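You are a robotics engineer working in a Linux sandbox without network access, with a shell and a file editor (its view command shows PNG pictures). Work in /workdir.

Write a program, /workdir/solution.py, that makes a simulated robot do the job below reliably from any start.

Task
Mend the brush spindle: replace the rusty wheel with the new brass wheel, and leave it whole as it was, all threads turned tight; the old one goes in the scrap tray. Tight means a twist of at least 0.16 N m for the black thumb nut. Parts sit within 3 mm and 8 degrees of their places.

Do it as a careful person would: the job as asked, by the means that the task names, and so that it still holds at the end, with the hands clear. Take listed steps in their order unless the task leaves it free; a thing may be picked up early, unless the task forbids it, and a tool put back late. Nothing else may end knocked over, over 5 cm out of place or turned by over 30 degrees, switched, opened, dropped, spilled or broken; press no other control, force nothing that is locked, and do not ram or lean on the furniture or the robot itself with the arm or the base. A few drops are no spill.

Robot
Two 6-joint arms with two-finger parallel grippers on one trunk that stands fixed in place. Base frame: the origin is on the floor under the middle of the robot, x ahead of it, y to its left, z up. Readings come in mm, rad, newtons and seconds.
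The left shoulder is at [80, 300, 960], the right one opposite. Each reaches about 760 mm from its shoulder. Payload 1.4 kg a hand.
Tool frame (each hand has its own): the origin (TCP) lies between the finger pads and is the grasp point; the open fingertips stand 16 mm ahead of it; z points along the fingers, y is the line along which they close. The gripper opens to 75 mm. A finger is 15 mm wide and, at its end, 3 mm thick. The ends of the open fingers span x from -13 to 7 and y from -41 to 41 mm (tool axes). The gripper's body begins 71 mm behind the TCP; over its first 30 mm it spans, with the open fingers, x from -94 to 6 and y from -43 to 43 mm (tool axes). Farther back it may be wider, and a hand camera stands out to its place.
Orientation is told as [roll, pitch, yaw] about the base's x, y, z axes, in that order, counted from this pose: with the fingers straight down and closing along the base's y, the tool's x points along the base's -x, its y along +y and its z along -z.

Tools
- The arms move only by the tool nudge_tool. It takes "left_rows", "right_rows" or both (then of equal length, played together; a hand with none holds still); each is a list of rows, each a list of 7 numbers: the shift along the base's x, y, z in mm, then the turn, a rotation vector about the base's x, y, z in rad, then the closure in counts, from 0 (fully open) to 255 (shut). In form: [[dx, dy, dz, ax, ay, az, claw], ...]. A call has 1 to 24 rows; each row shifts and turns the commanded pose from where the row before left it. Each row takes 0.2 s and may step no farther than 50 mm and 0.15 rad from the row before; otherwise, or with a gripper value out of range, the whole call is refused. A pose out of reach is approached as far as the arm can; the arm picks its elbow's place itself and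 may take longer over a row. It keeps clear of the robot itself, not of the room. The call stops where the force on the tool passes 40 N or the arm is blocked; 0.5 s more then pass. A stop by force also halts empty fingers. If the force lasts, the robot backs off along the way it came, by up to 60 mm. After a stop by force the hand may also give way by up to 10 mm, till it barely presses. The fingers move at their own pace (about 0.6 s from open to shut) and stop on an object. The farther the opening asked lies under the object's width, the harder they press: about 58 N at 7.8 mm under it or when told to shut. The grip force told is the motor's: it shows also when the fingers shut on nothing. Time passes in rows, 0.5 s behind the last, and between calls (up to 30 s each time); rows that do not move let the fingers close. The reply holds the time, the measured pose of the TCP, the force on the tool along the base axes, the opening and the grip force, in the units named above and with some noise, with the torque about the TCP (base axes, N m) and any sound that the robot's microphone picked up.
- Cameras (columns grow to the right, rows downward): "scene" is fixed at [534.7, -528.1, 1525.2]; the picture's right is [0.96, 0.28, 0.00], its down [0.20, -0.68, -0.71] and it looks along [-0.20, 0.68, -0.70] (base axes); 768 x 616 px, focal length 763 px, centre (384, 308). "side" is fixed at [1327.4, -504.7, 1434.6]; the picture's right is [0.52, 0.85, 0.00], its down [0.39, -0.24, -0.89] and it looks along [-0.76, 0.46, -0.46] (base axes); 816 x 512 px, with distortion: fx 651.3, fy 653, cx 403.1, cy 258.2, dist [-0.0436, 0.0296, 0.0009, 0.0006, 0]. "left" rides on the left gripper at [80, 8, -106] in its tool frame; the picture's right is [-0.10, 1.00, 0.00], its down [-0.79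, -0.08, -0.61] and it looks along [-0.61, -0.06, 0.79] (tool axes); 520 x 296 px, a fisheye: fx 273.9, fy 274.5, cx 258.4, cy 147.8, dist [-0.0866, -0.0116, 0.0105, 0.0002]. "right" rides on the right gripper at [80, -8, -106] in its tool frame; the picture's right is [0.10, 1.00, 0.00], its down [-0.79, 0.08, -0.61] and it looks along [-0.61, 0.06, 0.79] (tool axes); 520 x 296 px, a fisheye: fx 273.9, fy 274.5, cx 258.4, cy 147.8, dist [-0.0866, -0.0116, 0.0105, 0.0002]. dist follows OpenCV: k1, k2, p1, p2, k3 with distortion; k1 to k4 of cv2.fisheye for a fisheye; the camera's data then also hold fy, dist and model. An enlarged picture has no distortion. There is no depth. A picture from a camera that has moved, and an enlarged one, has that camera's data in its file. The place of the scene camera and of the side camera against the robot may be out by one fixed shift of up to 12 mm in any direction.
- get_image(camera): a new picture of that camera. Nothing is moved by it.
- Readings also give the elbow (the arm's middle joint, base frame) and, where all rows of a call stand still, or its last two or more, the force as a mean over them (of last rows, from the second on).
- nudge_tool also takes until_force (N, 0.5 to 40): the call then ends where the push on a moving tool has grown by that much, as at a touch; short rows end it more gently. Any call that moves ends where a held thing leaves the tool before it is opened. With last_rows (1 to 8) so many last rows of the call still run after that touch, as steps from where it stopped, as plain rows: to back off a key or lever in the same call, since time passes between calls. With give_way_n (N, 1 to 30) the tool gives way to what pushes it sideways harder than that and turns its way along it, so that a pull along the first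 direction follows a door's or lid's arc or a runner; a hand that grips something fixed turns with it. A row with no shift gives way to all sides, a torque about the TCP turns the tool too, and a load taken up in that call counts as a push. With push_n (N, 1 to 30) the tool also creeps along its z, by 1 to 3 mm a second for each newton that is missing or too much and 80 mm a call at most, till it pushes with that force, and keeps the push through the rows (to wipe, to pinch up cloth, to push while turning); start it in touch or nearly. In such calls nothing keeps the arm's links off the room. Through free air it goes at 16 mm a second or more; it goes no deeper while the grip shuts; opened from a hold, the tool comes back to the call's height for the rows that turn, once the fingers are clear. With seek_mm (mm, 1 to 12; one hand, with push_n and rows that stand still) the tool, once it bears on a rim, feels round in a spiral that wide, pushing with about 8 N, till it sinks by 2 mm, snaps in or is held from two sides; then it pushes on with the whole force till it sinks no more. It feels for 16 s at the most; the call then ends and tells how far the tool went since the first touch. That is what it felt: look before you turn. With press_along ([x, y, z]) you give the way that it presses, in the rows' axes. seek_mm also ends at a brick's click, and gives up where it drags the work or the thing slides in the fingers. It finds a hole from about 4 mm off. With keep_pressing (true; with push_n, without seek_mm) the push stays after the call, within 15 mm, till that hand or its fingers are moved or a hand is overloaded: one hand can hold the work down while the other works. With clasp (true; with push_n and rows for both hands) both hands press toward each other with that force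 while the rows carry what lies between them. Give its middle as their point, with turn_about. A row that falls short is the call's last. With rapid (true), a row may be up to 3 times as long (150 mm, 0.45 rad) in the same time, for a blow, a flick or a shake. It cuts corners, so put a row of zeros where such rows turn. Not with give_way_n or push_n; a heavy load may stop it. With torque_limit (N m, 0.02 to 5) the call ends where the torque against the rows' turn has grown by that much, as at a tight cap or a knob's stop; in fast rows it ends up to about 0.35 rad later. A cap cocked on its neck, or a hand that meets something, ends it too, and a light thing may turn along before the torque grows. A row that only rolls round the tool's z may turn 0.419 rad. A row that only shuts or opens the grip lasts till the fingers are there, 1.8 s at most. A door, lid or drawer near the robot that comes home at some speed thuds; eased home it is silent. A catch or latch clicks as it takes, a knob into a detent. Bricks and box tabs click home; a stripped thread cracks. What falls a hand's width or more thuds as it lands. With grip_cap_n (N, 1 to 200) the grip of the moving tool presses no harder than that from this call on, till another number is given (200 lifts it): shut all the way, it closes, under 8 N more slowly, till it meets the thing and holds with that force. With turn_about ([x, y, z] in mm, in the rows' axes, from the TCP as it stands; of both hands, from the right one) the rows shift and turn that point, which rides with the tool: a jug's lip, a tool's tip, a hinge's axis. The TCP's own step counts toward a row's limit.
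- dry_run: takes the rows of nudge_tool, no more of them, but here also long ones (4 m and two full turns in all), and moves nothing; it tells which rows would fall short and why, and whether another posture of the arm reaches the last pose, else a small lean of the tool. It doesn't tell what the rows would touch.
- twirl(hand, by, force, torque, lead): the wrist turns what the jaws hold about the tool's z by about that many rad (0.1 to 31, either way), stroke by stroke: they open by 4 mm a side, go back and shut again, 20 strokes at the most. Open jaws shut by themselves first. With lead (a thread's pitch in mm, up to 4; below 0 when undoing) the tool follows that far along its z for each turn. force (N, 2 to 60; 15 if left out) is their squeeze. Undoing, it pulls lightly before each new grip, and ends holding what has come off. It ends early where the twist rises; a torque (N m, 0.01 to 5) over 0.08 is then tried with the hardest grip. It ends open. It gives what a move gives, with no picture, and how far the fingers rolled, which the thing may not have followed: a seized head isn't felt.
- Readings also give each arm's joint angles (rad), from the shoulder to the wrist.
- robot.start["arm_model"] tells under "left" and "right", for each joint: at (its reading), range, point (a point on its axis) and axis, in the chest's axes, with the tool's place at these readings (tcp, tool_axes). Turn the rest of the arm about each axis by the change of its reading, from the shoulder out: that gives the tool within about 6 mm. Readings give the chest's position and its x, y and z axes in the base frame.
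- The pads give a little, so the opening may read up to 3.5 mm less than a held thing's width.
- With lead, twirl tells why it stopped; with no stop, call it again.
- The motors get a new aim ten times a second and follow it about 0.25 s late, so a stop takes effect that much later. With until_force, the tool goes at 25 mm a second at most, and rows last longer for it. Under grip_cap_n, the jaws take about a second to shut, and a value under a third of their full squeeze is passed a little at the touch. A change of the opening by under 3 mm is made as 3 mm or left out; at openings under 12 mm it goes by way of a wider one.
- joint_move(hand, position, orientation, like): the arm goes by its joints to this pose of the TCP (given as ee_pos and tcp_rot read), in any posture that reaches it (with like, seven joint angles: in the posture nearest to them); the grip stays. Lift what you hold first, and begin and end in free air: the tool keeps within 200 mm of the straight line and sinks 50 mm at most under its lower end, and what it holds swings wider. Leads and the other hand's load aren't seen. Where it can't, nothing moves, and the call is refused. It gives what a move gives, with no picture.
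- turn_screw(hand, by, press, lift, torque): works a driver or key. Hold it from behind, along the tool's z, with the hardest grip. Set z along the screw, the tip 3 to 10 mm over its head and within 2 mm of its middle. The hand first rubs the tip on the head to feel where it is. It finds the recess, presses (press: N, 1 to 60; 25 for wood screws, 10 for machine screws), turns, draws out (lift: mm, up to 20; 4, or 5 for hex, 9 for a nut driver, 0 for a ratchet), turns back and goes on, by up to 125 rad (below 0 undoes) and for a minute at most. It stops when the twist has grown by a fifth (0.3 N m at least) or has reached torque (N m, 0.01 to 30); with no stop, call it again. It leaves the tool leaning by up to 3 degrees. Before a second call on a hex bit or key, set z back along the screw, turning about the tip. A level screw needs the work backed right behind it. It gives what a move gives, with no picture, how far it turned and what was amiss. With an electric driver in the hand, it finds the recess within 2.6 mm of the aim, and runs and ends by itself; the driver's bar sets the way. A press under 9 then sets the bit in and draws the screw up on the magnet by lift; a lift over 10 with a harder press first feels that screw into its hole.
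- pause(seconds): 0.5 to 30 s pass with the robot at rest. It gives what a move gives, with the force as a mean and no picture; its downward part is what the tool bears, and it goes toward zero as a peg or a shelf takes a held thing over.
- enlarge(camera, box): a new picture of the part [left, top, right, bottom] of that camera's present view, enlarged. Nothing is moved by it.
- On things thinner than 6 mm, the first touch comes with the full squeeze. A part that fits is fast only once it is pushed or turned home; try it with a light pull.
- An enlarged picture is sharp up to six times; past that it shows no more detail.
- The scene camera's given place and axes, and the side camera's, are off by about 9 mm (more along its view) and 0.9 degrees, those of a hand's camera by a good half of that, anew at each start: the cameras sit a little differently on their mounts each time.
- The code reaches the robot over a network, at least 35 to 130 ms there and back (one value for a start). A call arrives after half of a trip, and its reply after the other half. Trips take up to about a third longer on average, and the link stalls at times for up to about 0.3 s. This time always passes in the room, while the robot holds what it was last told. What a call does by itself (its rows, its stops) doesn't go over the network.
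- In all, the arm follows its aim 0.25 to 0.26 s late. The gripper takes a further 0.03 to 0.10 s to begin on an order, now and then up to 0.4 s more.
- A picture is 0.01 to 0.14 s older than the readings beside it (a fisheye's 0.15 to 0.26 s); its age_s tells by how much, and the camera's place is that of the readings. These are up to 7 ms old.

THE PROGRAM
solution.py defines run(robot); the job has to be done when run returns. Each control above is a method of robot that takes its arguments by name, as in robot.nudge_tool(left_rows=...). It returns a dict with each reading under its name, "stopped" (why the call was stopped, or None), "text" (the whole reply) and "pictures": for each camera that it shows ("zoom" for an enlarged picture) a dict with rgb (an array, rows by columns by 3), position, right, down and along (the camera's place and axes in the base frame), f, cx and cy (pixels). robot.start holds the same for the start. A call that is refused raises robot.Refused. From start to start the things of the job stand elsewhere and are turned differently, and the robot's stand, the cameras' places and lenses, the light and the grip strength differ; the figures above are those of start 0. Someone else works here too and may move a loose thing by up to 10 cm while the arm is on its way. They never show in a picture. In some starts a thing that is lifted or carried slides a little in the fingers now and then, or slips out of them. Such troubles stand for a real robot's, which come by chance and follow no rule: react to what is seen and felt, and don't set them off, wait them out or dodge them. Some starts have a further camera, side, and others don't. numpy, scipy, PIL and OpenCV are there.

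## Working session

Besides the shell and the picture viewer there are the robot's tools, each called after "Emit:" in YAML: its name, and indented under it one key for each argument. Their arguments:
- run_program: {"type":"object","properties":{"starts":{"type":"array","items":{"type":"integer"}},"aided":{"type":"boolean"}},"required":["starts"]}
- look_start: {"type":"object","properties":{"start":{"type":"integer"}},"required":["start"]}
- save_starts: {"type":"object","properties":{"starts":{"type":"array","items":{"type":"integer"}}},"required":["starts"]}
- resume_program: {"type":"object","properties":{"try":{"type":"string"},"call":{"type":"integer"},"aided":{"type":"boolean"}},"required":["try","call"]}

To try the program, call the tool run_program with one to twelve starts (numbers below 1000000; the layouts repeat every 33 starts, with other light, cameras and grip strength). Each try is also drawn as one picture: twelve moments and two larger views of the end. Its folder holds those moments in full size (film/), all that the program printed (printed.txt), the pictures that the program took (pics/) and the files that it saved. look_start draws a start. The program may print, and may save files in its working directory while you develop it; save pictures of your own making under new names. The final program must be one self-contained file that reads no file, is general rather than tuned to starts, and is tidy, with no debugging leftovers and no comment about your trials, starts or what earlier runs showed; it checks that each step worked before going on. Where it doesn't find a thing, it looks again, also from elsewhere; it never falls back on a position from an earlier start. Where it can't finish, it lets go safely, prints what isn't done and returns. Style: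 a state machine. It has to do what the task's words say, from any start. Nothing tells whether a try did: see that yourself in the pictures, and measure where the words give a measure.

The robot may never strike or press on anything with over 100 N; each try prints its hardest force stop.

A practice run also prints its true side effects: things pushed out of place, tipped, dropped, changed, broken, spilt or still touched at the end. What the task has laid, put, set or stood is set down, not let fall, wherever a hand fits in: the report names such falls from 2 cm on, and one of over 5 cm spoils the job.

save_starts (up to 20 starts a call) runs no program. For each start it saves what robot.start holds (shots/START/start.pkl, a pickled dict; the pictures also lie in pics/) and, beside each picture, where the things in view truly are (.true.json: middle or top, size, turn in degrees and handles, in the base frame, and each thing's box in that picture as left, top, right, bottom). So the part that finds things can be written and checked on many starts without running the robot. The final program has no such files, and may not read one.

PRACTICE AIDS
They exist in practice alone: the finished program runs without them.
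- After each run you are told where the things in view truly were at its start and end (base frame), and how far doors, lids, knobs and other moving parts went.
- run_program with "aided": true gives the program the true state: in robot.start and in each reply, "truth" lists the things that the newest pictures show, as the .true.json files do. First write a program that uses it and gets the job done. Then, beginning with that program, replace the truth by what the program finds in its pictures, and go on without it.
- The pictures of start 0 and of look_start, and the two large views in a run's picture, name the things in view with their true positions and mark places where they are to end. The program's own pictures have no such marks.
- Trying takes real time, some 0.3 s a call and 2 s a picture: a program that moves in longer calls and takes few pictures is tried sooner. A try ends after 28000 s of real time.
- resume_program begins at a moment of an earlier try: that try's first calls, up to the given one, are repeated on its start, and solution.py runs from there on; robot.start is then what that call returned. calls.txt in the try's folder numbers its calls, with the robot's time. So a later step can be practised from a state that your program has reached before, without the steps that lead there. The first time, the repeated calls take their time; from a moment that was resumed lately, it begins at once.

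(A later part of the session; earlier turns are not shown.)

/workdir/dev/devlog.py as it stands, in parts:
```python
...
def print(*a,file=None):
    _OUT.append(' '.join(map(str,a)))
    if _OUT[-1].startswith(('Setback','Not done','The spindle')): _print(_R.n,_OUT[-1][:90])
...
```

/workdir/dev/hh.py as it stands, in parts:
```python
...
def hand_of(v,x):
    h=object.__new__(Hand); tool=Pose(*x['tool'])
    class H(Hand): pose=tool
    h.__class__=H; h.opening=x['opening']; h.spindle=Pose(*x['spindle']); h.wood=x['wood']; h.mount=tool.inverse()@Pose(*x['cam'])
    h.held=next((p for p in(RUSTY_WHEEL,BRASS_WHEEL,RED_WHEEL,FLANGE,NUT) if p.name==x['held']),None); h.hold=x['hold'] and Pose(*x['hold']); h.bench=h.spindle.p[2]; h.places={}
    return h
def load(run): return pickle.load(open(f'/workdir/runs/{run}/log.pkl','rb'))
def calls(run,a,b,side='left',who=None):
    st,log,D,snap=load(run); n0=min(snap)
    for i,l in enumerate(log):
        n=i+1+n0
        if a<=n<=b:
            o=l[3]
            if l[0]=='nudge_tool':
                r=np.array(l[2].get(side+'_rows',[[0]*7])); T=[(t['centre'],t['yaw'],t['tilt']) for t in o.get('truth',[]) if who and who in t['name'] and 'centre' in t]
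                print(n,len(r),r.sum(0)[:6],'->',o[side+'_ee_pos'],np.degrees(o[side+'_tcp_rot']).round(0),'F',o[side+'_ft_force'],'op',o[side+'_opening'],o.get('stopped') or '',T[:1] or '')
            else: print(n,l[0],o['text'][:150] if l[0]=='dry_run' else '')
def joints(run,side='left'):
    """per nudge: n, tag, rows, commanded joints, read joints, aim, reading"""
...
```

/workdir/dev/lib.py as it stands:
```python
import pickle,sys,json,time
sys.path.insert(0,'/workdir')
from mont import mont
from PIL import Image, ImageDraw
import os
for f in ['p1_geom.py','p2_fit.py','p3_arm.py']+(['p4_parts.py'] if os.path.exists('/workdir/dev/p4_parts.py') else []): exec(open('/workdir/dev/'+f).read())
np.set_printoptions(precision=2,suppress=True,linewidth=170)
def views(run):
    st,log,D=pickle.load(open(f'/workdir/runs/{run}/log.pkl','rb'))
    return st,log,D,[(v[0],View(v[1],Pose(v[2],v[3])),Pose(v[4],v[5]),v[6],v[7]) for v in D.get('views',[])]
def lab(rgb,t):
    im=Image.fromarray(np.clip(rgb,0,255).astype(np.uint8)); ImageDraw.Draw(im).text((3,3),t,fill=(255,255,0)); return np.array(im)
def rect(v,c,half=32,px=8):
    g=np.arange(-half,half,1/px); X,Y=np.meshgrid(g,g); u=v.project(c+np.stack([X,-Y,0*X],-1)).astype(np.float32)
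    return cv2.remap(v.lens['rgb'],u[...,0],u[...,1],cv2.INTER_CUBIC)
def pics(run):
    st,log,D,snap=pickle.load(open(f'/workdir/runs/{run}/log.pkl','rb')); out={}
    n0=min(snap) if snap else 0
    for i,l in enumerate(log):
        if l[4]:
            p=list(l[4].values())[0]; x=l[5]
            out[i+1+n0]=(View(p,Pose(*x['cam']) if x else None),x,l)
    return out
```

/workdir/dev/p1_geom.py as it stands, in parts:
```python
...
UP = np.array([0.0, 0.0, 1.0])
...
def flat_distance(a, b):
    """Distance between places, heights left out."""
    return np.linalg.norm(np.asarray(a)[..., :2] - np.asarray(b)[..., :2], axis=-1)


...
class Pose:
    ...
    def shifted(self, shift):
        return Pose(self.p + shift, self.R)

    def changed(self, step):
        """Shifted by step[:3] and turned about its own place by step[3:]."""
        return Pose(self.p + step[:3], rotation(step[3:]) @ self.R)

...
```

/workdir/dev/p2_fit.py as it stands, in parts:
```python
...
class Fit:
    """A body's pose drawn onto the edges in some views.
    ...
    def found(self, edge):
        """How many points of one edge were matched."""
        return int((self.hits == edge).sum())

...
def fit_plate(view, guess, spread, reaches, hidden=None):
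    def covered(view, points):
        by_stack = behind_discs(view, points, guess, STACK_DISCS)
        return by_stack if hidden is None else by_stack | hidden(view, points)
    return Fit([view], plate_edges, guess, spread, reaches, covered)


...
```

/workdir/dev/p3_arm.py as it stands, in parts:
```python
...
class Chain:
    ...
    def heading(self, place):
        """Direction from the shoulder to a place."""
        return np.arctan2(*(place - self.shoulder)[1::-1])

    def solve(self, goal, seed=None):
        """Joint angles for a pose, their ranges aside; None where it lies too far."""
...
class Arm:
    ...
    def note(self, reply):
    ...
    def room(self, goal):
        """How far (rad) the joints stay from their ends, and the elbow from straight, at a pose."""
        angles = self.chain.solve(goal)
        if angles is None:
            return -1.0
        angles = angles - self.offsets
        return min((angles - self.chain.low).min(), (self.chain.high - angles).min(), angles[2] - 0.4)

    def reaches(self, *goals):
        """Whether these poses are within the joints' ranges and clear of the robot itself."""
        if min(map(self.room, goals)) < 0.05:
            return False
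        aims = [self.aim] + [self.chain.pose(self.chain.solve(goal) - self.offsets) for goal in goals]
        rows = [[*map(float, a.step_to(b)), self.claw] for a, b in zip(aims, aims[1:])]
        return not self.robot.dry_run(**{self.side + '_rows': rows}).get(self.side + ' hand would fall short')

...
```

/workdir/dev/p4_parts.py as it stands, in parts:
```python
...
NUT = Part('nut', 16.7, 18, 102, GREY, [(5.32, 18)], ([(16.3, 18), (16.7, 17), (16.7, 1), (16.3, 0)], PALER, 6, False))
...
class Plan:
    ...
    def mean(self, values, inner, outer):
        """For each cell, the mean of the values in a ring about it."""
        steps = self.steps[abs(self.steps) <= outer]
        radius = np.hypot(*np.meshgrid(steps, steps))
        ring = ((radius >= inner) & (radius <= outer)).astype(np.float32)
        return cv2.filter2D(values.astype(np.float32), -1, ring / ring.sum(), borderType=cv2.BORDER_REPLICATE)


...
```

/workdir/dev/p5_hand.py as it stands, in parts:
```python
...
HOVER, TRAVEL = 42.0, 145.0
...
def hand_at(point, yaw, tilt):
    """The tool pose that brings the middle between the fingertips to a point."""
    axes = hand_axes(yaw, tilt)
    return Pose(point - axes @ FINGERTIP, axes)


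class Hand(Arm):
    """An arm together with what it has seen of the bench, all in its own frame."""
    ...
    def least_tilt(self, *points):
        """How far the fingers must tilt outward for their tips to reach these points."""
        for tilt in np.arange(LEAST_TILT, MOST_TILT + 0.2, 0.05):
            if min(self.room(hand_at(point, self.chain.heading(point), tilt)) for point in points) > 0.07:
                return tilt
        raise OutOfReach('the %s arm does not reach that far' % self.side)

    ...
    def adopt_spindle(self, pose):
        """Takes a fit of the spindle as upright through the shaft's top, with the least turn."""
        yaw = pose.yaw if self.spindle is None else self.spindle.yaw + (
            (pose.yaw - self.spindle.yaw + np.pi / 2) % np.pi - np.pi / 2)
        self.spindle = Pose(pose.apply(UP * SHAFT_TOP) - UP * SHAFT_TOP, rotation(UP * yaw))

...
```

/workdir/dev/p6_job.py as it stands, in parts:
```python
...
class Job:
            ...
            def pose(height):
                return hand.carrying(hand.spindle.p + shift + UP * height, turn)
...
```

```bash
cd /workdir/dev; grep -v "track\|stroke" ../runs/015_start6/trace.txt | cut -c1-150 | tail -52; python3 - <<'E' | cut -c1-220
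exec(open('hh.py').read())
J=joints('015_start6')
for (n,tag,rows,qc,q,aim,rd),prev in zip(J[1:],J):
    if 640<n<760 and rows==1 and prev[6].p[2]-rd.p[2]>1.2: print(n,tag,round(rd.p[2]-aim.p[2],1),(rd.p-aim.p)[:2],end=' | ')
st,log,D,snap=load('015_start6')
print([(i+1,l[3]['text'][:300]) for i,l in enumerate(log) if l[0]=='joint_move' or l[3].get('stopped')])
E
```

```text
== 413 t=486 lay_in_tray [] rusty wheel [([371.0, 14.0, 790.0], -63.0, 1)]
   417 tray score 0.65 [ 585.01 -206.4   752.58]
   419 hold rusty wheel 36 0 [-5.83 -1.94 -0.43] 2.58
   435 put rusty wheel 4.85 [1.12 0.87 5.83]
== 437 t=510 check_scrap [] None [([603.0, -203.0, 751.0], -95.0, 0)]
   441 tray score 0.91 [ 588.01 -203.4   752.58]
   442 scrap [ 588.01 -203.4   749.58] [ 589.37 -204.77  749.57]
== 442 t=513 fetch [] None [([408.0, 274.0, 756.0], -26.0, 0)]
   468 touch brass wheel 2.5 [-4.78 -0.19 -0.11]
   479 touch brass wheel 2.63 [ 1.34  0.12 -0.15]
   483 hold brass wheel 38 48 [ 2.5  -0.06 -1.22] 1.38
== 483 t=550 mount [] brass wheel [([407.0, 272.0, 793.0], -26.0, 1)]
   487 hold brass wheel 43 48 [ 0.15 -0.11 -0.16] 0.67
   498 over [ 0.47 -0.25  1.75]
   520 down brass wheel -0.5 [-0.14 -1.74 -0.18] 2.34
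   523 on shaft brass wheel 6.0 0.65
== 523 t=586 fetch ['brass'] None [([337.0, 91.0, 756.0], -54.0, 0)]
   546 touch red wheel 2.88 [-3.8   2.15 -0.18]
   557 touch red wheel 2.87 [-1.17  1.87 -0.14]
   561 hold red wheel 47 28 [-0.22  0.13 -1.48] 0.7
== 561 t=619 mount ['brass'] red wheel [([336.0, 90.0, 793.0], -54.0, 1)]
   565 hold red wheel 48 30 [-0.05  0.12  0.15] 0.64
   577 over [0.38 1.32 0.24]
   594 down red wheel -0.3 [ 0.4   0.43 -0.39] 3.42
   597 on shaft red wheel 4.0 1.0
== 597 t=652 fetch ['brass', 'red'] None [([314.0, 264.0, 755.0], -26.0, 0)]
   619 touch flange 3.04 [-4.26  0.64 -0.15]
   630 touch flange 3.04 [-0.02 -0.01 -0.18]
   634 hold flange 33 31 [ 0.59  0.05 -0.66] 1.13
== 634 t=684 mount ['brass', 'red'] flange [([311.0, 264.0, 793.0], -26.0, 1)]
   638 hold flange 29 32 [ 0.04 -0.01 -1.09] 2.39
   649 over [ 0.3  -1.29  2.49]
   660 down flange 0.4 [ 0.46 -1.1  -0.5 ] 1.93
   663 on shaft flange 4.0 1.0
== 663 t=711 fetch ['brass', 'red', 'flange'] None [([349.0, 185.0, 758.0], 20.0, 0)]
   693 touch nut 3.18 [-3.71  0.59 -0.11]
   703 touch nut 3.12 [ 1.18  0.06 -0.12]
   707 hold nut 48 19 [ 1.63 -0.19 -1.01] 0.91
== 707 t=748 mount ['brass', 'red', 'flange'] nut [([291.0, 256.0, 797.0], 31.0, 1)]
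   711 hold nut 48 18 [ 0.05  0.09 -0.05] 0.26
   722 over [ 0.11  0.63 -0.54]
   727 down nut 1.3 [-0.04 -0.41 -2.15] -1.58
== 727 t=767 start_thread ['brass', 'red', 'flange'] nut [([481.0, 120.0, 868.0], 108.0, 0)]
   728 started 0.06 [ -1.08  -1.99 108.45]
   730 pull 0.6 -4.34 -1.58
== 732 t=776 tighten ['brass', 'red', 'flange', 'nut'] None [([481.0, 120.0, 867.0], -68.0, 0)]
Setback: the nut is not on the shaft
== 829 t=929 recover ['brass', 'red', 'flange', 'nut'] None [([482.0, 120.0, 862.0], 127.0, 0)]
== 837 t=939 tighten ['brass', 'red', 'flange', 'nut'] None [([482.0, 120.0, 862.0], 127.0, 0)]
== 900 t=1020 finish ['brass', 'red', 'flange', 'nut'] None [([482.0, 120.0, 860.0], 82.0, 0)]
   902 final 102.23
The spindle is mended and the rusty wheel lies in the scrap tray.
641 mount -2.7 [-0.25 -1.72] | 642 mount -1.7 [-0.25 -2.56] | 643 mount -1.2 [-0.33 -1.71] | 644 mount -0.8 [-0.69 -1.37] | 645 mount 0.6 [-0.05 -1.56] | 646 mount 0.2 [-0.39 -2.85] | 648 mount 0.7 [-0.2  -1.81] | 649 mo
```

```bash
cd /workdir/dev; python3 - <<'E' | cut -c1-220
exec(open('hh.py').read())
for run,a,b in (('015_start24',266,294),('015_start12',416,440),('015_start12',486,492)):
  J=joints(run)
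  for (n,tag,rows,qc,q,aim,rd),prev in zip(J[1:],J):
    if a<=n<=b: print(n,tag,rows,'rd',rd.p,'lag',rd.p-aim.p,np.degrees(q).round(0))
  print()
st,log,D,snap=load('015_start24'); print(log[272][3]['text'])
E
```

```text
266 park 1 rd [241.8  98.2 779.5] lag [-0.16 -1.89  2.98] [ 48.  17. 135.  16.  90.  -3.]
267 park 1 rd [241.  100.  774.9] lag [-0.92 -0.42  1.38] [ 48.  18. 135.  15.  90.  -3.]
268 park 1 rd [241.6  98.  772.3] lag [-0.69 -1.71  1.78] [ 48.  19. 135.  14.  90.  -3.]
269 park 1 rd [242.6  98.  771. ] lag [ 0.3  -2.24  3.48] [ 48.  19. 135.  14.  90.  -3.]
270 park 1 rd [242.7  98.1 769.9] lag [ 1.02 -2.66  5.38] [ 48.  19. 135.  14.  90.  -3.]
271 park 1 rd [242.6  98.1 769.9] lag [ 1.57 -3.16  8.38] [ 48.  19. 135.  14.  90.  -3.]
272 park 1 rd [243.9  97.3 767.7] lag [ 2.87 -3.96  9.18] [ 48.  20. 135.  13.  90.  -4.]
273 park 1 rd [243.7  97.2 767.7] lag [ 4.06 -5.04 12.18] [ 49.  20. 135.  13.  90.  -3.]
274 park 1 rd [243.7  97.2 767.7] lag [ 4.06 -5.04 15.18] [ 49.  20. 135.  13.  90.  -3.]
275 park 1 rd [244.   97.3 768. ] lag [ 4.36 -4.94  8.68] [ 48.  20. 135.  13.  90.  -4.]
276 park 1 rd [243.9  97.3 767.9] lag [ 4.26 -4.94  8.58] [ 48.  20. 135.  13.  90.  -4.]
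277 park 6 rd [242.4  95.3 813.6] lag [-2.12 -1.3   4.4 ] [ 49.  12. 131.  25.  90.  -3.]
278 take_off 1 rd [242.4  95.2 813.6] lag [-2.12 -1.4   4.4 ] [ 49.  12. 132.  25.  90.  -3.]
279 take_off 11 rd [243.9  91.1 911.3] lag [-0.12 -2.23  3.31] [ 49.   2. 117.  49.  90.  -4.]
280 take_off 8 rd [372.1 158.5 914.6] lag [-1.48 -1.53  6.98] [ 25.  15. 102.  51.  90.  -3.]
282 take_off 9 rd [371.  157.4 852.3] lag [-1.41 -3.91  8.24] [ 25.  19. 111.  37.  90.  -3.]
283 take_off 1 rd [373.5 159.2 850.1] lag [ 0.09 -4.51  9.04] [ 24.  20. 111.  37.  90.  -3.]
284 take_off 1 rd [373.8 160.9 846.1] lag [ 0.95 -4.07  8.04] [ 24.  20. 111.  36.  90.  -3.]
285 take_off 1 rd [372.2 162.1 843.6] lag [ 0.16 -3.1   8.54] [ 24.  20. 112.  35.  90.  -3.]
286 take_off 1 rd [373.1 161.4 841. ] lag [ 0.95 -3.33  8.94] [ 24.  21. 112.  35.  90.  -3.]
287 take_off 1 rd [372.7 160.7 838.2] lag [ 1.01 -3.99  9.14] [ 24.  21. 113.  34.  90.  -3.]
288 take_off 1 rd [371.9 161.7 835.2] lag [ 0.45 -3.4   9.14] [ 24.  21. 113.  33.  90.  -3.]
289 take_off 1 rd [371.9 161.3 831.9] lag [ 0.26 -3.63  8.84] [ 24.  21. 114.  33.  90.  -3.]
290 take_off 1 rd [371.6 162.1 828.6] lag [-0.19 -2.91  7.9 ] [ 24.  22. 113.  33.  90.  -3.]
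291 take_off 1 rd [372.3 162.3 825.8] lag [ 0.23 -2.33  6.6 ] [ 24.  22. 114.  32.  90.  -3.]
292 take_off 1 rd [371.5 161.6 825.2] lag [-0.4  -2.53  5.71] [ 24.  22. 114.  32.  90.  -3.]
293 take_off 1 rd [371.7 161.2 825. ] lag [-0.2  -2.93  5.51] [ 24.  22. 114.  31.  90.  -3.]
294 take_off 2 rd [371.7 161.2 825. ] lag [-0.2  -2.93  5.51] [ 24.  22. 114.  31.  90.  -3.]

416 fetch 1 rd [247.1 337.4 779.4] lag [-1.13 -1.52 -0.39] [-10.   5. 150.  19. 102.  41.]
417 fetch 1 rd [246.7 337.4 776.6] lag [-1.8  -1.38 -0.19] [-10.   6. 151.  18. 102.  41.]
418 fetch 1 rd [247.9 336.6 773.8] lag [-1.07 -2.02  0.01] [ -9.   7. 151.  17. 102.  41.]
419 fetch 1 rd [247.1 337.5 770.3] lag [-1.6  -1.52 -0.49] [-10.   8. 151.  16. 102.  41.]
420 fetch 1 rd [248.1 337.7 767.1] lag [-0.78 -1.11 -0.69] [-10.   9. 151.  15. 102.  41.]
421 fetch 1 rd [248.2 337.4 765.1] lag [-0.22 -1.06  0.31] [-10.   9. 151.  14. 102.  41.]
422 fetch 1 rd [249.2 337.4 763.5] lag [ 1.32 -0.9   1.71] [-10.   9. 152.  13. 102.  41.]
423 fetch 1 rd [249.2 337.4 763.5] lag [ 2.48 -0.74  4.71] [-10.   9. 152.  13. 102.  41.]
424 fetch 1 rd [249.2 337.4 763.5] lag [ 2.48 -0.74  7.71] [-10.   9. 152.  13. 102.  41.]
425 fetch 1 rd [246.2 337.5 768. ] lag [-0.52 -0.64  4.81] [-10.   8. 152.  15. 102.  41.]
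427 fetch 4 rd [245.4 337.1 785.4] lag [-1.04 -0.44  3.63] [-10.   4. 150.  21. 102.  41.]
428 fetch 1 rd [246.4 337.2 784.9] lag [-0.04 -0.34  6.13] [-10.   4. 150.  20. 102.  41.]
429 fetch 1 rd [247.4 337.3 782.5] lag [ 0.96 -0.24  6.73] [-10.   4. 150.  19. 102.  41.]
430 fetch 1 rd [245.7 335.6 778.7] lag [0.2  0.42 5.93] [ -9.   5. 151.  18. 102.  41.]
431 fetch 1 rd [245.9 335.1 775. ] lag [0.36 1.2  5.23] [ -9.   6. 151.  17. 102.  41.]
432 fetch 1 rd [244.8 333.8 772.1] lag [-0.61  0.84  5.33] [ -9.   7. 152.  16. 102.  42.]
433 fetch 1 rd [245.1 333.4 768.3] lag [-0.82  0.55  4.53] [ -9.   8. 152.  15. 102.  43.]
434 fetch 1 rd [246.7 332.4 766.3] lag [ 0.51 -0.64  5.53] [ -8.   8. 152.  14. 102.  43.]
435 fetch 1 rd [245.9 332.6 764.3] lag [ 0.42 -1.32  6.53] [ -8.   9. 152.  14. 102.  43.]
436 fetch 1 rd [246.1 333.2 763.4] lag [ 0.86 -1.45  8.63] [ -8.   9. 152.  13. 102.  43.]
437 fetch 1 rd [246.1 333.  763.4] lag [ 1.24 -1.99 11.63] [ -8.   9. 152.  13. 102.  43.]
438 fetch 1 rd [246.1 333.  763.4] lag [ 1.24 -1.99 14.63] [ -8.   9. 152.  13. 102.  43.]
439 fetch 1 rd [243.5 332.8 767.8] lag [-1.36 -2.19 11.13] [ -8.   8. 152.  15. 102.  43.]

486 fetch 1 rd [235.3 129.3 818.7] lag [ 0.23 -0.8  15.18] [ 46.   6. 137.  27.  91.  -5.]
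487 fetch 1 rd [235.4 129.2 816. ] lag [ 0.33 -0.9  15.48] [ 46.   7. 137.  26.  91.  -5.]
488 fetch 1 rd [235.6 128.8 812. ] lag [ 0.53 -1.3  14.48] [ 46.   8. 137.  25.  91.  -5.]
489 fetch 1 rd [235.3 128.9 809.4] lag [ 0.23 -1.2  14.88] [ 46.   8. 138.  24.  91.  -5.]
490 fetch 1 rd [235.1 129.  806.9] lag [ 0.03 -1.1  15.38] [ 46.   8. 138.  24.  91.  -5.]
491 fetch 1 rd [234.9 129.5 803.9] lag [-0.17 -0.6  15.38] [ 46.   9. 138.  23.  91.  -5.]
492 fetch 1 rd [234.6 129.1 800.2] lag [-0.47 -1.   14.68] [ 46.   9. 139.  22.  91.  -5.]

t: 339.0
left_ee_pos: [243.7, 97.2, 767.7]
left_tcp_rot: [0.016, -0.204, -0.909]
left_ft_force: [0.3, 0.8, 7.9]
left_moment: [0.03, 0.32, -0.14]
left_opening: 53.5
left_gripper_force: 30.4
left_joint angles: [0.846, 0.346, 0.0, 2.358, 0.234, 1.574, -0.063]
left_elbow: [131.9, 217.9, 1207.9]
left hand out of reach, approached as far as the arm can: row 1 (row 1: the arm would meet the robot's body; short by 3.0 mm and 0.0 rad)
right_ee_pos: [280.7, -300.9, 1001.0]
right_tcp_rot: [-0.001, -0.101, -0.005]
right_ft_force: [0.9, -0.1, -0.5]
right_moment: [-0.04, 0.0, -0.02]
right_opening: 75.1
right_gripper_force: 0.0
right_joint angles: [-0.003, -0.117, 0.0, 1.84, 1.318, 1.573, 0.002]
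right_elbow: [49.0, -299.9, 1222.1]
left joints allow a turn about the tool's z of: [0.698, 0.0]
chest position: [0.1, -0.1, 960.1]
chest axes: [[1.0, 0.0, 0.0001], [0.0, 1.0, 0.0], [-0.0001, 0.0, 1.0]]
```

```bash
cd /workdir/dev; python3 - <<'E' | cut -c1-200
exec(open('hh.py').read())
for s in (24,4,12,13,6,22):
  st,log,D,snap=load('015_start%d'%s)
  class R: start=st
  H={side:Hand(R,side) for side in('left','right')}; aim={k:h.reading for k,h in H.items()}
  if s==24: print(np.degrees(H['left'].chain.low),np.degrees(H['left'].chain.high))
  okmin=99
  for i,l in enumerate(log):
    for side,h in H.items():
      if side+'_ee_pos' in l[3]: h.note(l[3])
      if side+'_rows' in l[2]:
        a=aim[side]; P=[]
        for r in l[2][side+'_rows']: a=a.changed(np.array(r[:6])); P.append(a)
        if l[0]=='nudge_tool': aim[side]=h.reading if l[3]['stopped'] else a
        else:
          k=l[3].get(side+' hand would fall short'); Q=[h.chain.solve(p) for p in P]
          if k: print(s,i+1,side,P[-1].p.round(0),[np.degrees(q).round(0) for q in Q if q is not None],k[:75])
          else: okmin=min([okmin]+[np.degrees(q[3]) for q in Q])
  print(s,'least ok wrist',okmin)
E
```

```text
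[-148.  -88.    2.  -88.    2. -118.] [173. 118. 175.  88. 178. 118.]
24 433 left [223. 250. 768.] [array([ 18., -10., 155.,  22.,  90.,  -3.]), array([ 18.,   1., 160.,   6.,  90.,  -3.])] row 1, 2 (row 1: the arm would meet the robot's body; short by 89.0 mm and 
24 434 left [222. 250. 766.] [array([ 18., -16., 161.,  17.,  90.,  -3.]), array([ 18.,  -3., 166.,  -0.,  90.,  -3.])] row 1, 2 (row 1: the arm would meet the robot's body; short by 101.0 mm and
24 435 left [225. 251. 768.] [array([ 17., -10., 155.,  23.,  84., -26.]), array([ 17.,   1., 159.,   8.,  84., -26.])] row 2 (row 2: the arm would meet the robot's body; short by 4.0 mm and 0.0 
24 436 left [222. 249. 768.] [array([ 18., -10., 155.,  23.,  96.,  19.]), array([ 18.,   1., 159.,   8.,  96.,  19.])] row 1, 2 (row 1: the arm would meet the robot's body; short by 80.0 mm and 
24 437 left [221. 251. 765.] [array([ 18., -23., 166.,  13.,  90.,  -3.]), array([ 18.,  -7., 172.,  -8.,  90.,  -3.])] row 1, 2 (row 1: the arm would meet the robot's body; short by 111.0 mm and
24 438 left [224. 251. 767.] [array([ 15., -15., 160.,  19.,  81., -28.]), array([ 15.,  -3., 165.,   2.,  81., -28.])] row 2 (row 2: the arm would meet the robot's body; short by 26.0 mm and 0.0
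24 439 left [221. 249. 767.] [array([ 21., -15., 160.,  19.,  99.,  21.]), array([ 21.,  -3., 165.,   2.,  99.,  21.])] row 1, 2 (row 1: the arm would meet the robot's body; short by 96.0 mm and 
24 440 left [227. 251. 768.] [array([ 17.,  -8., 154.,  27.,  79., -49.]), array([ 17.,   2., 158.,  12.,  79., -49.])] row 2 (row 2: the arm would meet the robot's body; short by 26.0 mm and 0.0
24 448 left [223. 249. 768.] [array([ 18., -10., 155.,  22.,  90.,  -3.]), array([ 18.,   1., 160.,   6.,  90.,  -3.])] row 1, 2 (row 1: the arm would meet the robot's body; short by 66.0 mm and 
24 449 left [222. 249. 766.] [array([ 18., -16., 161.,  17.,  90.,  -3.]), array([ 18.,  -3., 166.,  -1.,  90.,  -3.])] row 1, 2 (row 1: the arm would meet the robot's body; short by 78.0 mm and 
24 450 left [225. 250. 768.] [array([ 17., -10., 155.,  23.,  84., -26.]), array([ 17.,   2., 159.,   8.,  84., -26.])] row 2 (row 2: the arm would meet the robot's body; short by 4.0 mm and 0.0 
24 451 left [222. 248. 768.] [array([ 18., -10., 155.,  23.,  96.,  19.]), array([ 18.,   2., 159.,   8.,  96.,  19.])] row 1, 2 (row 1: the arm would meet the robot's body; short by 63.0 mm and 
24 452 left [221. 250. 765.] [array([ 18., -23., 166.,  13.,  90.,  -3.]), array([ 18.,  -7., 172.,  -8.,  90.,  -3.])] row 1, 2 (row 1: the arm would meet the robot's body; short by 86.0 mm and 
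24 453 left [224. 250. 767.] [array([ 15., -15., 160.,  19.,  81., -28.]), array([ 15.,  -3., 165.,   2.,  81., -28.])] row 2 (row 2: the arm would meet the robot's body; short by 20.0 mm and 0.0
24 454 left [221. 248. 767.] [array([ 21., -15., 160.,  19.,  99.,  21.]), array([ 21.,  -3., 165.,   2.,  99.,  21.])] row 1, 2 (row 1: the arm would meet the robot's body; short by 74.0 mm and 
24 least ok wrist 8.696401776820224
4 434 right [292. 238. 775.] [array([67., 67., 39., 47., 91.,  3.]), array([67., 70., 44., 39., 91.,  3.])] row 1, 2 (row 1: the arm would meet the other arm; short by 101.0 mm and 0.
4 435 right [291. 237. 776.] [array([67., 58., 58., 31., 91.,  3.]), array([67., 62., 61., 25., 91.,  3.])] row 1, 2 (row 1: the arm would meet the other arm; short by 83.0 mm and 0.1
4 436 right [290. 240. 775.] [array([ 68.,  70.,  34.,  51., 100.,  25.]), array([ 68.,  72.,  40.,  44., 100.,  25.])] row 1, 2 (row 1: the arm would meet the other arm; short by 109.0 mm and 0.
4 437 right [294. 236. 775.] [array([ 65.,  70.,  34.,  51.,  82., -20.]), array([ 65.,  72.,  40.,  44.,  82., -20.])] row 1, 2 (row 1: the arm would meet the other arm; short by 96.0 mm and 0.2
4 438 right [291. 236. 776.] [array([67., 53., 70., 18., 91.,  3.]), array([67., 57., 73., 12., 91.,  3.])] row 1, 2 (row 1: the arm would meet the other arm; short by 39.0 mm and 0.0
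4 439 right [289. 239. 776.] [array([ 69.,  61.,  53.,  36., 103.,  25.]), array([ 69.,  64.,  57.,  29., 103.,  25.])] row 1, 2 (row 1: the arm would meet the other arm; short by 98.0 mm and 0.0
4 440 right [294. 235. 775.] [array([ 65.,  61.,  53.,  36.,  79., -20.]), array([ 65.,  64.,  57.,  29.,  79., -20.])] row 1, 2 (row 1: the arm would meet the other arm; short by 70.0 mm and 0.2
4 least ok wrist -0.398227902946884
12 397 left [245. 342. 765.] [array([-11.,  -3., 150.,  23.,  91.,  -5.]), array([-11.,   7., 154.,   8.,  91.,  -5.])] row 2 (row 2: the arm would meet the robot's body; short by 9.0 mm and 0.0 
12 398 left [243. 341. 763.] [array([-11.,  -8., 156.,  16.,  91.,  -5.]), array([-11.,   3., 160.,   0.,  91.,  -5.])] row 2 (row 2: the arm would meet the robot's body; short by 22.0 mm and 0.0
12 399 left [246. 343. 765.] [array([-11.,  -3., 150.,  24.,  85., -27.]), array([-11.,   8., 154.,  10.,  85., -27.])] row 2 (row 2: the arm would meet the robot's body; short by 9.0 mm and 0.0 
12 400 left [244. 340. 765.] [array([-10.,  -3., 150.,  24.,  97.,  18.]), array([-10.,   8., 154.,  10.,  97.,  18.])] row 2 (row 2: the arm would meet the robot's body; short by 9.0 mm and 0.0 
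12 401 left [242. 341. 761.] [array([-11., -14., 162.,  10.,  91.,  -5.]), array([-11.,   0., 166.,  -8.,  91.,  -5.])] row 1, 2 (row 1: the arm would meet the robot's body; short by 81.0 mm and 
12 402 left [245. 342. 763.] [array([-13.,  -8., 155.,  18.,  82., -29.]), array([-13.,   4., 159.,   3.,  82., -29.])] row 2 (row 2: the arm would meet the robot's body; short by 23.0 mm and 0.0
12 403 left [242. 340. 763.] [array([ -8.,  -8., 155.,  18., 100.,  19.]), array([ -8.,   4., 159.,   3., 100.,  19.])] row 2 (row 2: the arm would meet the robot's body; short by 22.0 mm and 0.0
12 404 left [248. 343. 765.] [array([-11.,  -2., 148.,  27.,  80., -50.]), array([-11.,   8., 152.,  14.,  80., -50.])] row 2 (row 2: the arm would meet the robot's body; short by 10.0 mm and 0.0
12 least ok wrist 11.678798403574696
13 least ok wrist 10.381489206518069
6 least ok wrist 7.6967050815402684
22 least ok wrist 28.839223371352336
```

```bash
cd /workdir/dev; cp -r . /workdir/dev_bak1 2>/dev/null; cat > nutev.py <<'E'
exec(open('/workdir/dev/hh.py').read())
import glob
data=[]
for run in sys.argv[1:]:
    P=pics(run)
    for n,(v,x,l) in P.items():
        if x and 'track_spindle' in x['by'] and l[1] in('unscrew','tighten','finish') and 'straddle' in x['by']+['straddle']*(l[1]=='finish'):
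            T=[t for t in l[3].get('truth',[]) if 'thumb nut' in t['name']]
            if T: data.append((run,n,v,x,T[0]['centre'][2]-9-749))
print(len(data))
for tp,lp,rim in((.002,.1,12),(.01,.1,10),(.01,.3,10),(.01,.6,10),(.005,.4,10)):
    E={};miss=0;rims=[];bores=[]
    for run,n,v,x,z in data:
        h=hand_of(v,x); f=fit_plate(v,h.spindle,[3,3,2,tp,tp,.03],(4,2,1,.7),h.hidden); h.adopt_spindle(f.pose)
        fits=[Fit([v],NUT.edges,h.spindle.shifted(UP*k),[lp,lp,4,.002,.002,0],(2.5,1.5,.8,.5),h.hidden,.4) for k in(102,105,108,111)]
        fits=[g for g in fits if g.found(0)>=28 and g.found(1)>=rim]
        if not fits: miss+=1; continue
        g=max(fits,key=lambda g:g.count); E.setdefault(run,[]).append(g.pose.p[2]-h.spindle.p[2]-z); rims.append(g.found(1)); bores.append(g.found(0))
    print(tp,lp,'miss',miss,'rim',np.percentile(rims,[0,5,50]),'bore',np.percentile(bores,[0,5,50]),[(round(np.mean(e),2),round(np.std(e),2)) for e in E.values()])
E
time python3 nutev.py 015_start24 015_start6 015_start4 015_start12 015_start13 | sed 's/np.float64//g'
```

```text
98
0.002 0.1 miss 7 rim [14. 17. 23.] bore [30. 35. 48.] [((-0.67), (0.83)), ((-0.34), (0.37)), ((-0.58), (0.32)), ((-0.76), (0.28)), ((-0.5), (0.29))]
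0.01 0.1 miss 2 rim [12. 16. 23.] bore [30. 33. 48.] [((-0.36), (0.7)), ((-0.19), (0.36)), ((-0.48), (0.31)), ((-0.58), (0.26)), ((-0.32), (0.31))]
0.01 0.3 miss 1 rim [14.  16.8 23. ] bore [34.  37.8 48. ] [((-0.36), (0.68)), ((-0.22), (0.36)), ((-0.48), (0.32)), ((-0.58), (0.26)), ((-0.34), (0.3))]
0.01 0.6 miss 0 rim [14.   16.85 23.  ] bore [41. 48. 48.] [((-0.32), (0.66)), ((-0.26), (0.36)), ((-0.48), (0.32)), ((-0.6), (0.26)), ((-0.38), (0.3))]
0.005 0.4 miss 0 rim [14.   16.85 23.  ] bore [28.   46.85 48.  ] [((-0.51), (0.72)), ((-0.33), (0.38)), ((-0.54), (0.32)), ((-0.68), (0.27)), ((-0.47), (0.29))]
real	0m55.266s
user	0m53.179s
sys	0m0.722s
```

```bash
cd /workdir/dev; ls ../shots | wc -l; python3 - <<'E' | cut -c1-200
exec(open('hh.py').read())
import glob
rows=[]
for s in range(33):
    try: st=pickle.load(open(f'/workdir/shots/{s}/start.pkl','rb'))
    except Exception as e: print(s,'none'); continue
    T={}
    for f in glob.glob(f'/workdir/shots/{s}/pics/*.true.json'):
        J=json.load(open(f)); J=J if isinstance(J,list) else J.get('things',J)
        for t in J:
            if 'centre' in t: T[t['name']]=t
    class R: start=st
    h=Hand(R,'left')
    sp=[t for n,t in T.items() if 'thumb nut' in n][0]['centre']; br=[t for n,t in T.items() if 'brass' in n][0]['centre']; tr=[t for n,t in T.items() if 'scrap' in n][0]['centre']
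    p=np.array([sp[0],sp[1],749.]); tilt=h.least_tilt(p+UP*TRAVEL); hd=h.chain.heading(p)
    print(s,sp[:2],'brass',br[:2],'tray',tr[:2],'tilt %.2f'%tilt,[round(float(min(h.room(hand_at(p+UP*z,hd+t,tilt)) for z in(105,TRAVEL))),2) for t in(-1.55,0,1.55)],'d',round(float(flat_distance(p,h.chain.shoulder))),round(float(flat_distance(np.array(br),h.chain.shoulder))),'side' in st['pictures'],h.chain.shoulder.round())
E
```

```text
33
0 [445.0, 226.0] brass [326.0, 192.0] tray [547.0, -78.0] tilt 0.26 [0.36, 0.67, 0.36] d 392 287 True [ 60. 300. 960.]
1 [445.0, 156.0] brass [303.0, 335.0] tray [559.0, -150.0] tilt 0.26 [0.32, 0.63, 0.32] d 411 246 True [ 60. 300. 960.]
2 [516.0, 156.0] brass [322.0, 307.0] tray [605.0, -129.0] tilt 0.26 [0.08, 0.45, 0.08] d 478 262 True [ 60. 300. 960.]
3 [481.0, 191.0] brass [395.0, 347.0] tray [554.0, -102.0] tilt 0.26 [0.26, 0.58, 0.26] d 435 338 True [ 60. 300. 960.]
4 [516.0, 226.0] brass [435.0, 366.0] tray [631.0, -83.0] tilt 0.26 [0.16, 0.51, 0.16] d 462 381 True [ 60. 300. 960.]
5 [481.0, 191.0] brass [298.0, 210.0] tray [580.0, -100.0] tilt 0.26 [0.26, 0.58, 0.26] d 435 254 True [ 60. 300. 960.]
6 [481.0, 120.0] brass [408.0, 274.0] tray [603.0, -200.0] tilt 0.26 [0.18, 0.52, 0.18] d 458 349 True [ 60. 300. 960.]Traceback (most recent call last):
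  File "<stdin>", line 14, in <module>
IndexError: list index out of range
```

```bash
cd /workdir/dev; python3 - <<'E' | cut -c1-200
exec(open('hh.py').read())
import glob
rows=[]
for s in range(7,33):
    st=pickle.load(open(f'/workdir/shots/{s}/start.pkl','rb'))
    T={}
    for f in glob.glob(f'/workdir/shots/{s}/pics/*.true.json'):
        J=json.load(open(f)); J=J if isinstance(J,list) else J.get('things',J)
        for t in J:
            if 'centre' in t: T[t['name']]=t
    class R: start=st
    h=Hand(R,'left')
    g=lambda w:([t['centre'] for n,t in T.items() if w in n]+[[0,0,0]])[0]
    sp,br,tr=g('green brush'),g('brass'),g('scrap')
    if not sp[0]: sp=g('thumb nut')
    p=np.array([sp[0],sp[1],749.]); tilt=h.least_tilt(p+UP*TRAVEL); hd=h.chain.heading(p)
    print(s,sp[:2],'brass',br[:2],'tray',tr[:2],'tilt %.2f'%tilt,[round(float(min(h.room(hand_at(p+UP*z,hd+t,tilt)) for z in(105,TRAVEL))),2) for t in(-1.55,0,1.55)],'d',round(float(flat_distance(p,h.chain.shoulder))),round(float(flat_distance(np.array(br),h.chain.shoulder))),'side' in st['pictures'])
E
```

```text
7 [516.0, 156.0] brass [459.0, 316.0] tray [0, 0] tilt 0.26 [0.08, 0.45, 0.08] d 478 399 True
8 [516.0, 226.0] brass [450.0, 339.0] tray [625.0, -87.0] tilt 0.26 [0.16, 0.51, 0.16] d 462 392 True
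9 [516.0, 156.0] brass [391.0, 124.0] tray [611.0, -132.0] tilt 0.26 [0.08, 0.45, 0.08] d 478 375 True
10 [516.0, 156.0] brass [361.0, 332.0] tray [604.0, -122.0] tilt 0.26 [0.08, 0.45, 0.08] d 478 303 True
11 [481.0, 191.0] brass [352.0, 168.0] tray [611.0, -128.0] tilt 0.26 [0.26, 0.58, 0.26] d 435 321 True
12 [375.0, 156.0] brass [255.0, 343.0] tray [488.0, -153.0] tilt 0.26 [0.43, 0.72, 0.43] d 346 200 True
13 [516.0, 156.0] brass [410.0, 291.0] tray [0, 0] tilt 0.26 [0.08, 0.45, 0.08] d 478 350 True
14 [516.0, 226.0] brass [416.0, 353.0] tray [0, 0] tilt 0.26 [0.16, 0.51, 0.16] d 462 360 True
15 [516.0, 226.0] brass [401.0, 405.0] tray [625.0, -85.0] tilt 0.26 [0.16, 0.51, 0.16] d 462 357 True
16 [481.0, 120.0] brass [390.0, 297.0] tray [580.0, -169.0] tilt 0.26 [0.18, 0.52, 0.18] d 458 330 True
17 [516.0, 156.0] brass [438.0, 327.0] tray [605.0, -144.0] tilt 0.26 [0.08, 0.46, 0.08] d 478 379 True
18 [516.0, 156.0] brass [398.0, 285.0] tray [0, 0] tilt 0.26 [0.08, 0.45, 0.08] d 478 338 True
19 [516.0, 156.0] brass [308.0, 242.0] tray [616.0, -136.0] tilt 0.26 [0.08, 0.45, 0.08] d 478 255 True
20 [516.0, 156.0] brass [303.0, 240.0] tray [0, 0] tilt 0.26 [0.08, 0.46, 0.08] d 478 250 True
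21 [481.0, 191.0] brass [370.0, 243.0] tray [590.0, -117.0] tilt 0.26 [0.26, 0.58, 0.26] d 435 315 True
22 [552.0, 262.0] brass [446.0, 381.0] tray [681.0, -58.0] tilt 0.26 [-0.05, 0.39, -0.05] d 494 395 True
23 [516.0, 156.0] brass [368.0, 190.0] tray [593.0, -138.0] tilt 0.26 [0.08, 0.45, 0.08] d 478 327 True
24 [375.0, 156.0] brass [231.0, 243.0] tray [480.0, -151.0] tilt 0.26 [0.43, 0.72, 0.43] d 346 180 True
25 [481.0, 120.0] brass [290.0, 224.0] tray [567.0, -159.0] tilt 0.26 [0.18, 0.52, 0.18] d 458 242 True
26 [445.0, 156.0] brass [315.0, 195.0] tray [557.0, -153.0] tilt 0.26 [0.32, 0.63, 0.32] d 411 276 True
27 [516.0, 156.0] brass [434.0, 252.0] tray [0, 0] tilt 0.26 [0.08, 0.45, 0.08] d 478 377 True
28 [516.0, 156.0] brass [471.0, 310.0] tray [597.0, -135.0] tilt 0.26 [0.08, 0.45, 0.08] d 478 411 True
29 [481.0, 191.0] brass [284.0, 252.0] tray [576.0, -115.0] tilt 0.26 [0.26, 0.58, 0.26] d 435 229 True
30 [516.0, 226.0] brass [429.0, 341.0] tray [625.0, -103.0] tilt 0.26 [0.16, 0.51, 0.16] d 462 371 True
31 [481.0, 191.0] brass [382.0, 354.0] tray [603.0, -129.0] tilt 0.26 [0.26, 0.58, 0.26] d 435 326 True
32 [516.0, 156.0] brass [341.0, 305.0] tray [616.0, -148.0] tilt 0.26 [0.08, 0.46, 0.08] d 478 281 True
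```

```bash
cd /workdir/dev; cat > nutev2.py <<'E'
exec(open('/workdir/dev/hh.py').read())
for run in sys.argv[1:]:
    P=pics(run); out=[]
    for n,(v,x,l) in P.items():
        if x and 'track_spindle' in x['by'] and l[1] in('unscrew','tighten','finish') and 'straddle' in x['by']+['straddle']*(l[1]=='finish'):
            T=[t for t in l[3].get('truth',[]) if 'thumb nut' in t['name']]
            if not T: continue
            z=T[0]['centre'][2]-9-749
            h=hand_of(v,x); f=fit_plate(v,h.spindle,[3,3,2,.01,.01,.03],(4,2,1,.7),h.hidden); h.adopt_spindle(f.pose)
            fits=[Fit([v],NUT.edges,h.spindle.shifted(UP*k),[.6,.6,4,.002,.002,0],(2.5,1.5,.8,.5),h.hidden,.4) for k in(102,105,108,111)]
            g=max(fits,key=lambda g:g.count)
            print(n,l[1],z,'est %.2f'%(g.pose.p[2]-h.spindle.p[2]),'lat',(g.pose.p-h.spindle.p)[:2],'plate',f.count,np.degrees(f.pose.lean).round(2),f.pose.p[2].round(1),'nut z %.2f'%(g.pose.p[2]-h.pose.p[2]+0),g.count)
E
python3 nutev2.py 015_start24
```

```text
45 unscrew 102.0 est 101.57 lat [ 0.08 -0.02] plate 111 0.33 754.6 nut z -59.28 69
61 unscrew 103.0 est 102.52 lat [0.07 0.05] plate 115 0.45 753.8 nut z -21.91 67
70 unscrew 104.0 est 103.31 lat [0.05 0.04] plate 114 0.39 754.5 nut z -22.02 66
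79 unscrew 105.0 est 104.01 lat [-0.02  0.04] plate 113 0.32 754.5 nut z -21.39 68
86 unscrew 105.0 est 104.69 lat [-0.    0.06] plate 109 0.37 754.4 nut z -22.17 68
95 unscrew 106.0 est 105.44 lat [ 0.01 -0.  ] plate 105 0.26 754.6 nut z -21.09 65
103 unscrew 107.0 est 106.24 lat [0.06 0.03] plate 112 0.37 754.3 nut z -20.82 69
111 unscrew 108.0 est 106.91 lat [0.02 0.01] plate 109 0.3 754.5 nut z -22.77 65
119 unscrew 108.0 est 107.59 lat [ 0.01 -0.  ] plate 107 0.28 754.5 nut z -23.27 64
129 unscrew 109.0 est 108.33 lat [ 0.09 -0.01] plate 107 0.32 754.5 nut z -20.69 67
137 unscrew 110.0 est 109.12 lat [-0.  0.] plate 108 0.3 754.5 nut z -22.84 65
146 unscrew 110.0 est 109.60 lat [ 0.01 -0.03] plate 104 0.23 754.5 nut z -21.25 67
776 tighten 109.0 est 109.02 lat [ 0.05 -0.12] plate 115 0.28 754.6 nut z -25.94 71
789 tighten 109.0 est 108.25 lat [ 0.08 -0.01] plate 116 0.19 754.7 nut z -29.93 71
805 tighten 108.0 est 107.55 lat [ 0.04 -0.11] plate 121 0.27 754.8 nut z -29.85 74
818 tighten 107.0 est 106.82 lat [ 0.02 -0.08] plate 111 0.21 754.5 nut z -29.36 74
830 tighten 106.0 est 106.05 lat [-0.02 -0.05] plate 119 0.12 755.0 nut z -34.64 77
846 tighten 106.0 est 105.37 lat [ 0.19 -0.12] plate 114 0.43 754.2 nut z -32.59 73
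857 tighten 106.0 est 105.36 lat [ 0.   -0.13] plate 117 0.28 754.4 nut z -63.13 71
878 tighten 105.0 est 104.58 lat [-0.01 -0.12] plate 115 0.2 754.8 nut z -31.28 74
893 tighten 104.0 est 103.81 lat [-0.   -0.09] plate 121 0.21 754.7 nut z -28.74 71
907 tighten 103.0 est 103.09 lat [-0.06 -0.18] plate 119 0.3 754.7 nut z -28.72 74
935 tighten 103.0 est 102.36 lat [ 0.01 -0.11] plate 120 0.26 754.7 nut z -29.61 73
951 finish 102.0 est 101.93 lat [0.05 0.47] plate 60 0.15 754.6 nut z -63.80 73
962 tighten 102.0 est 102.25 lat [-0.01 -0.08] plate 117 0.33 754.7 nut z -66.00 73
982 finish 102.0 est 104.60 lat [0.31 0.25] plate 5 0.02 755.3 nut z -61.08 73
992 finish 102.0 est 102.00 lat [-0.05  0.26] plate 61 0.06 754.2 nut z -66.75 76
```

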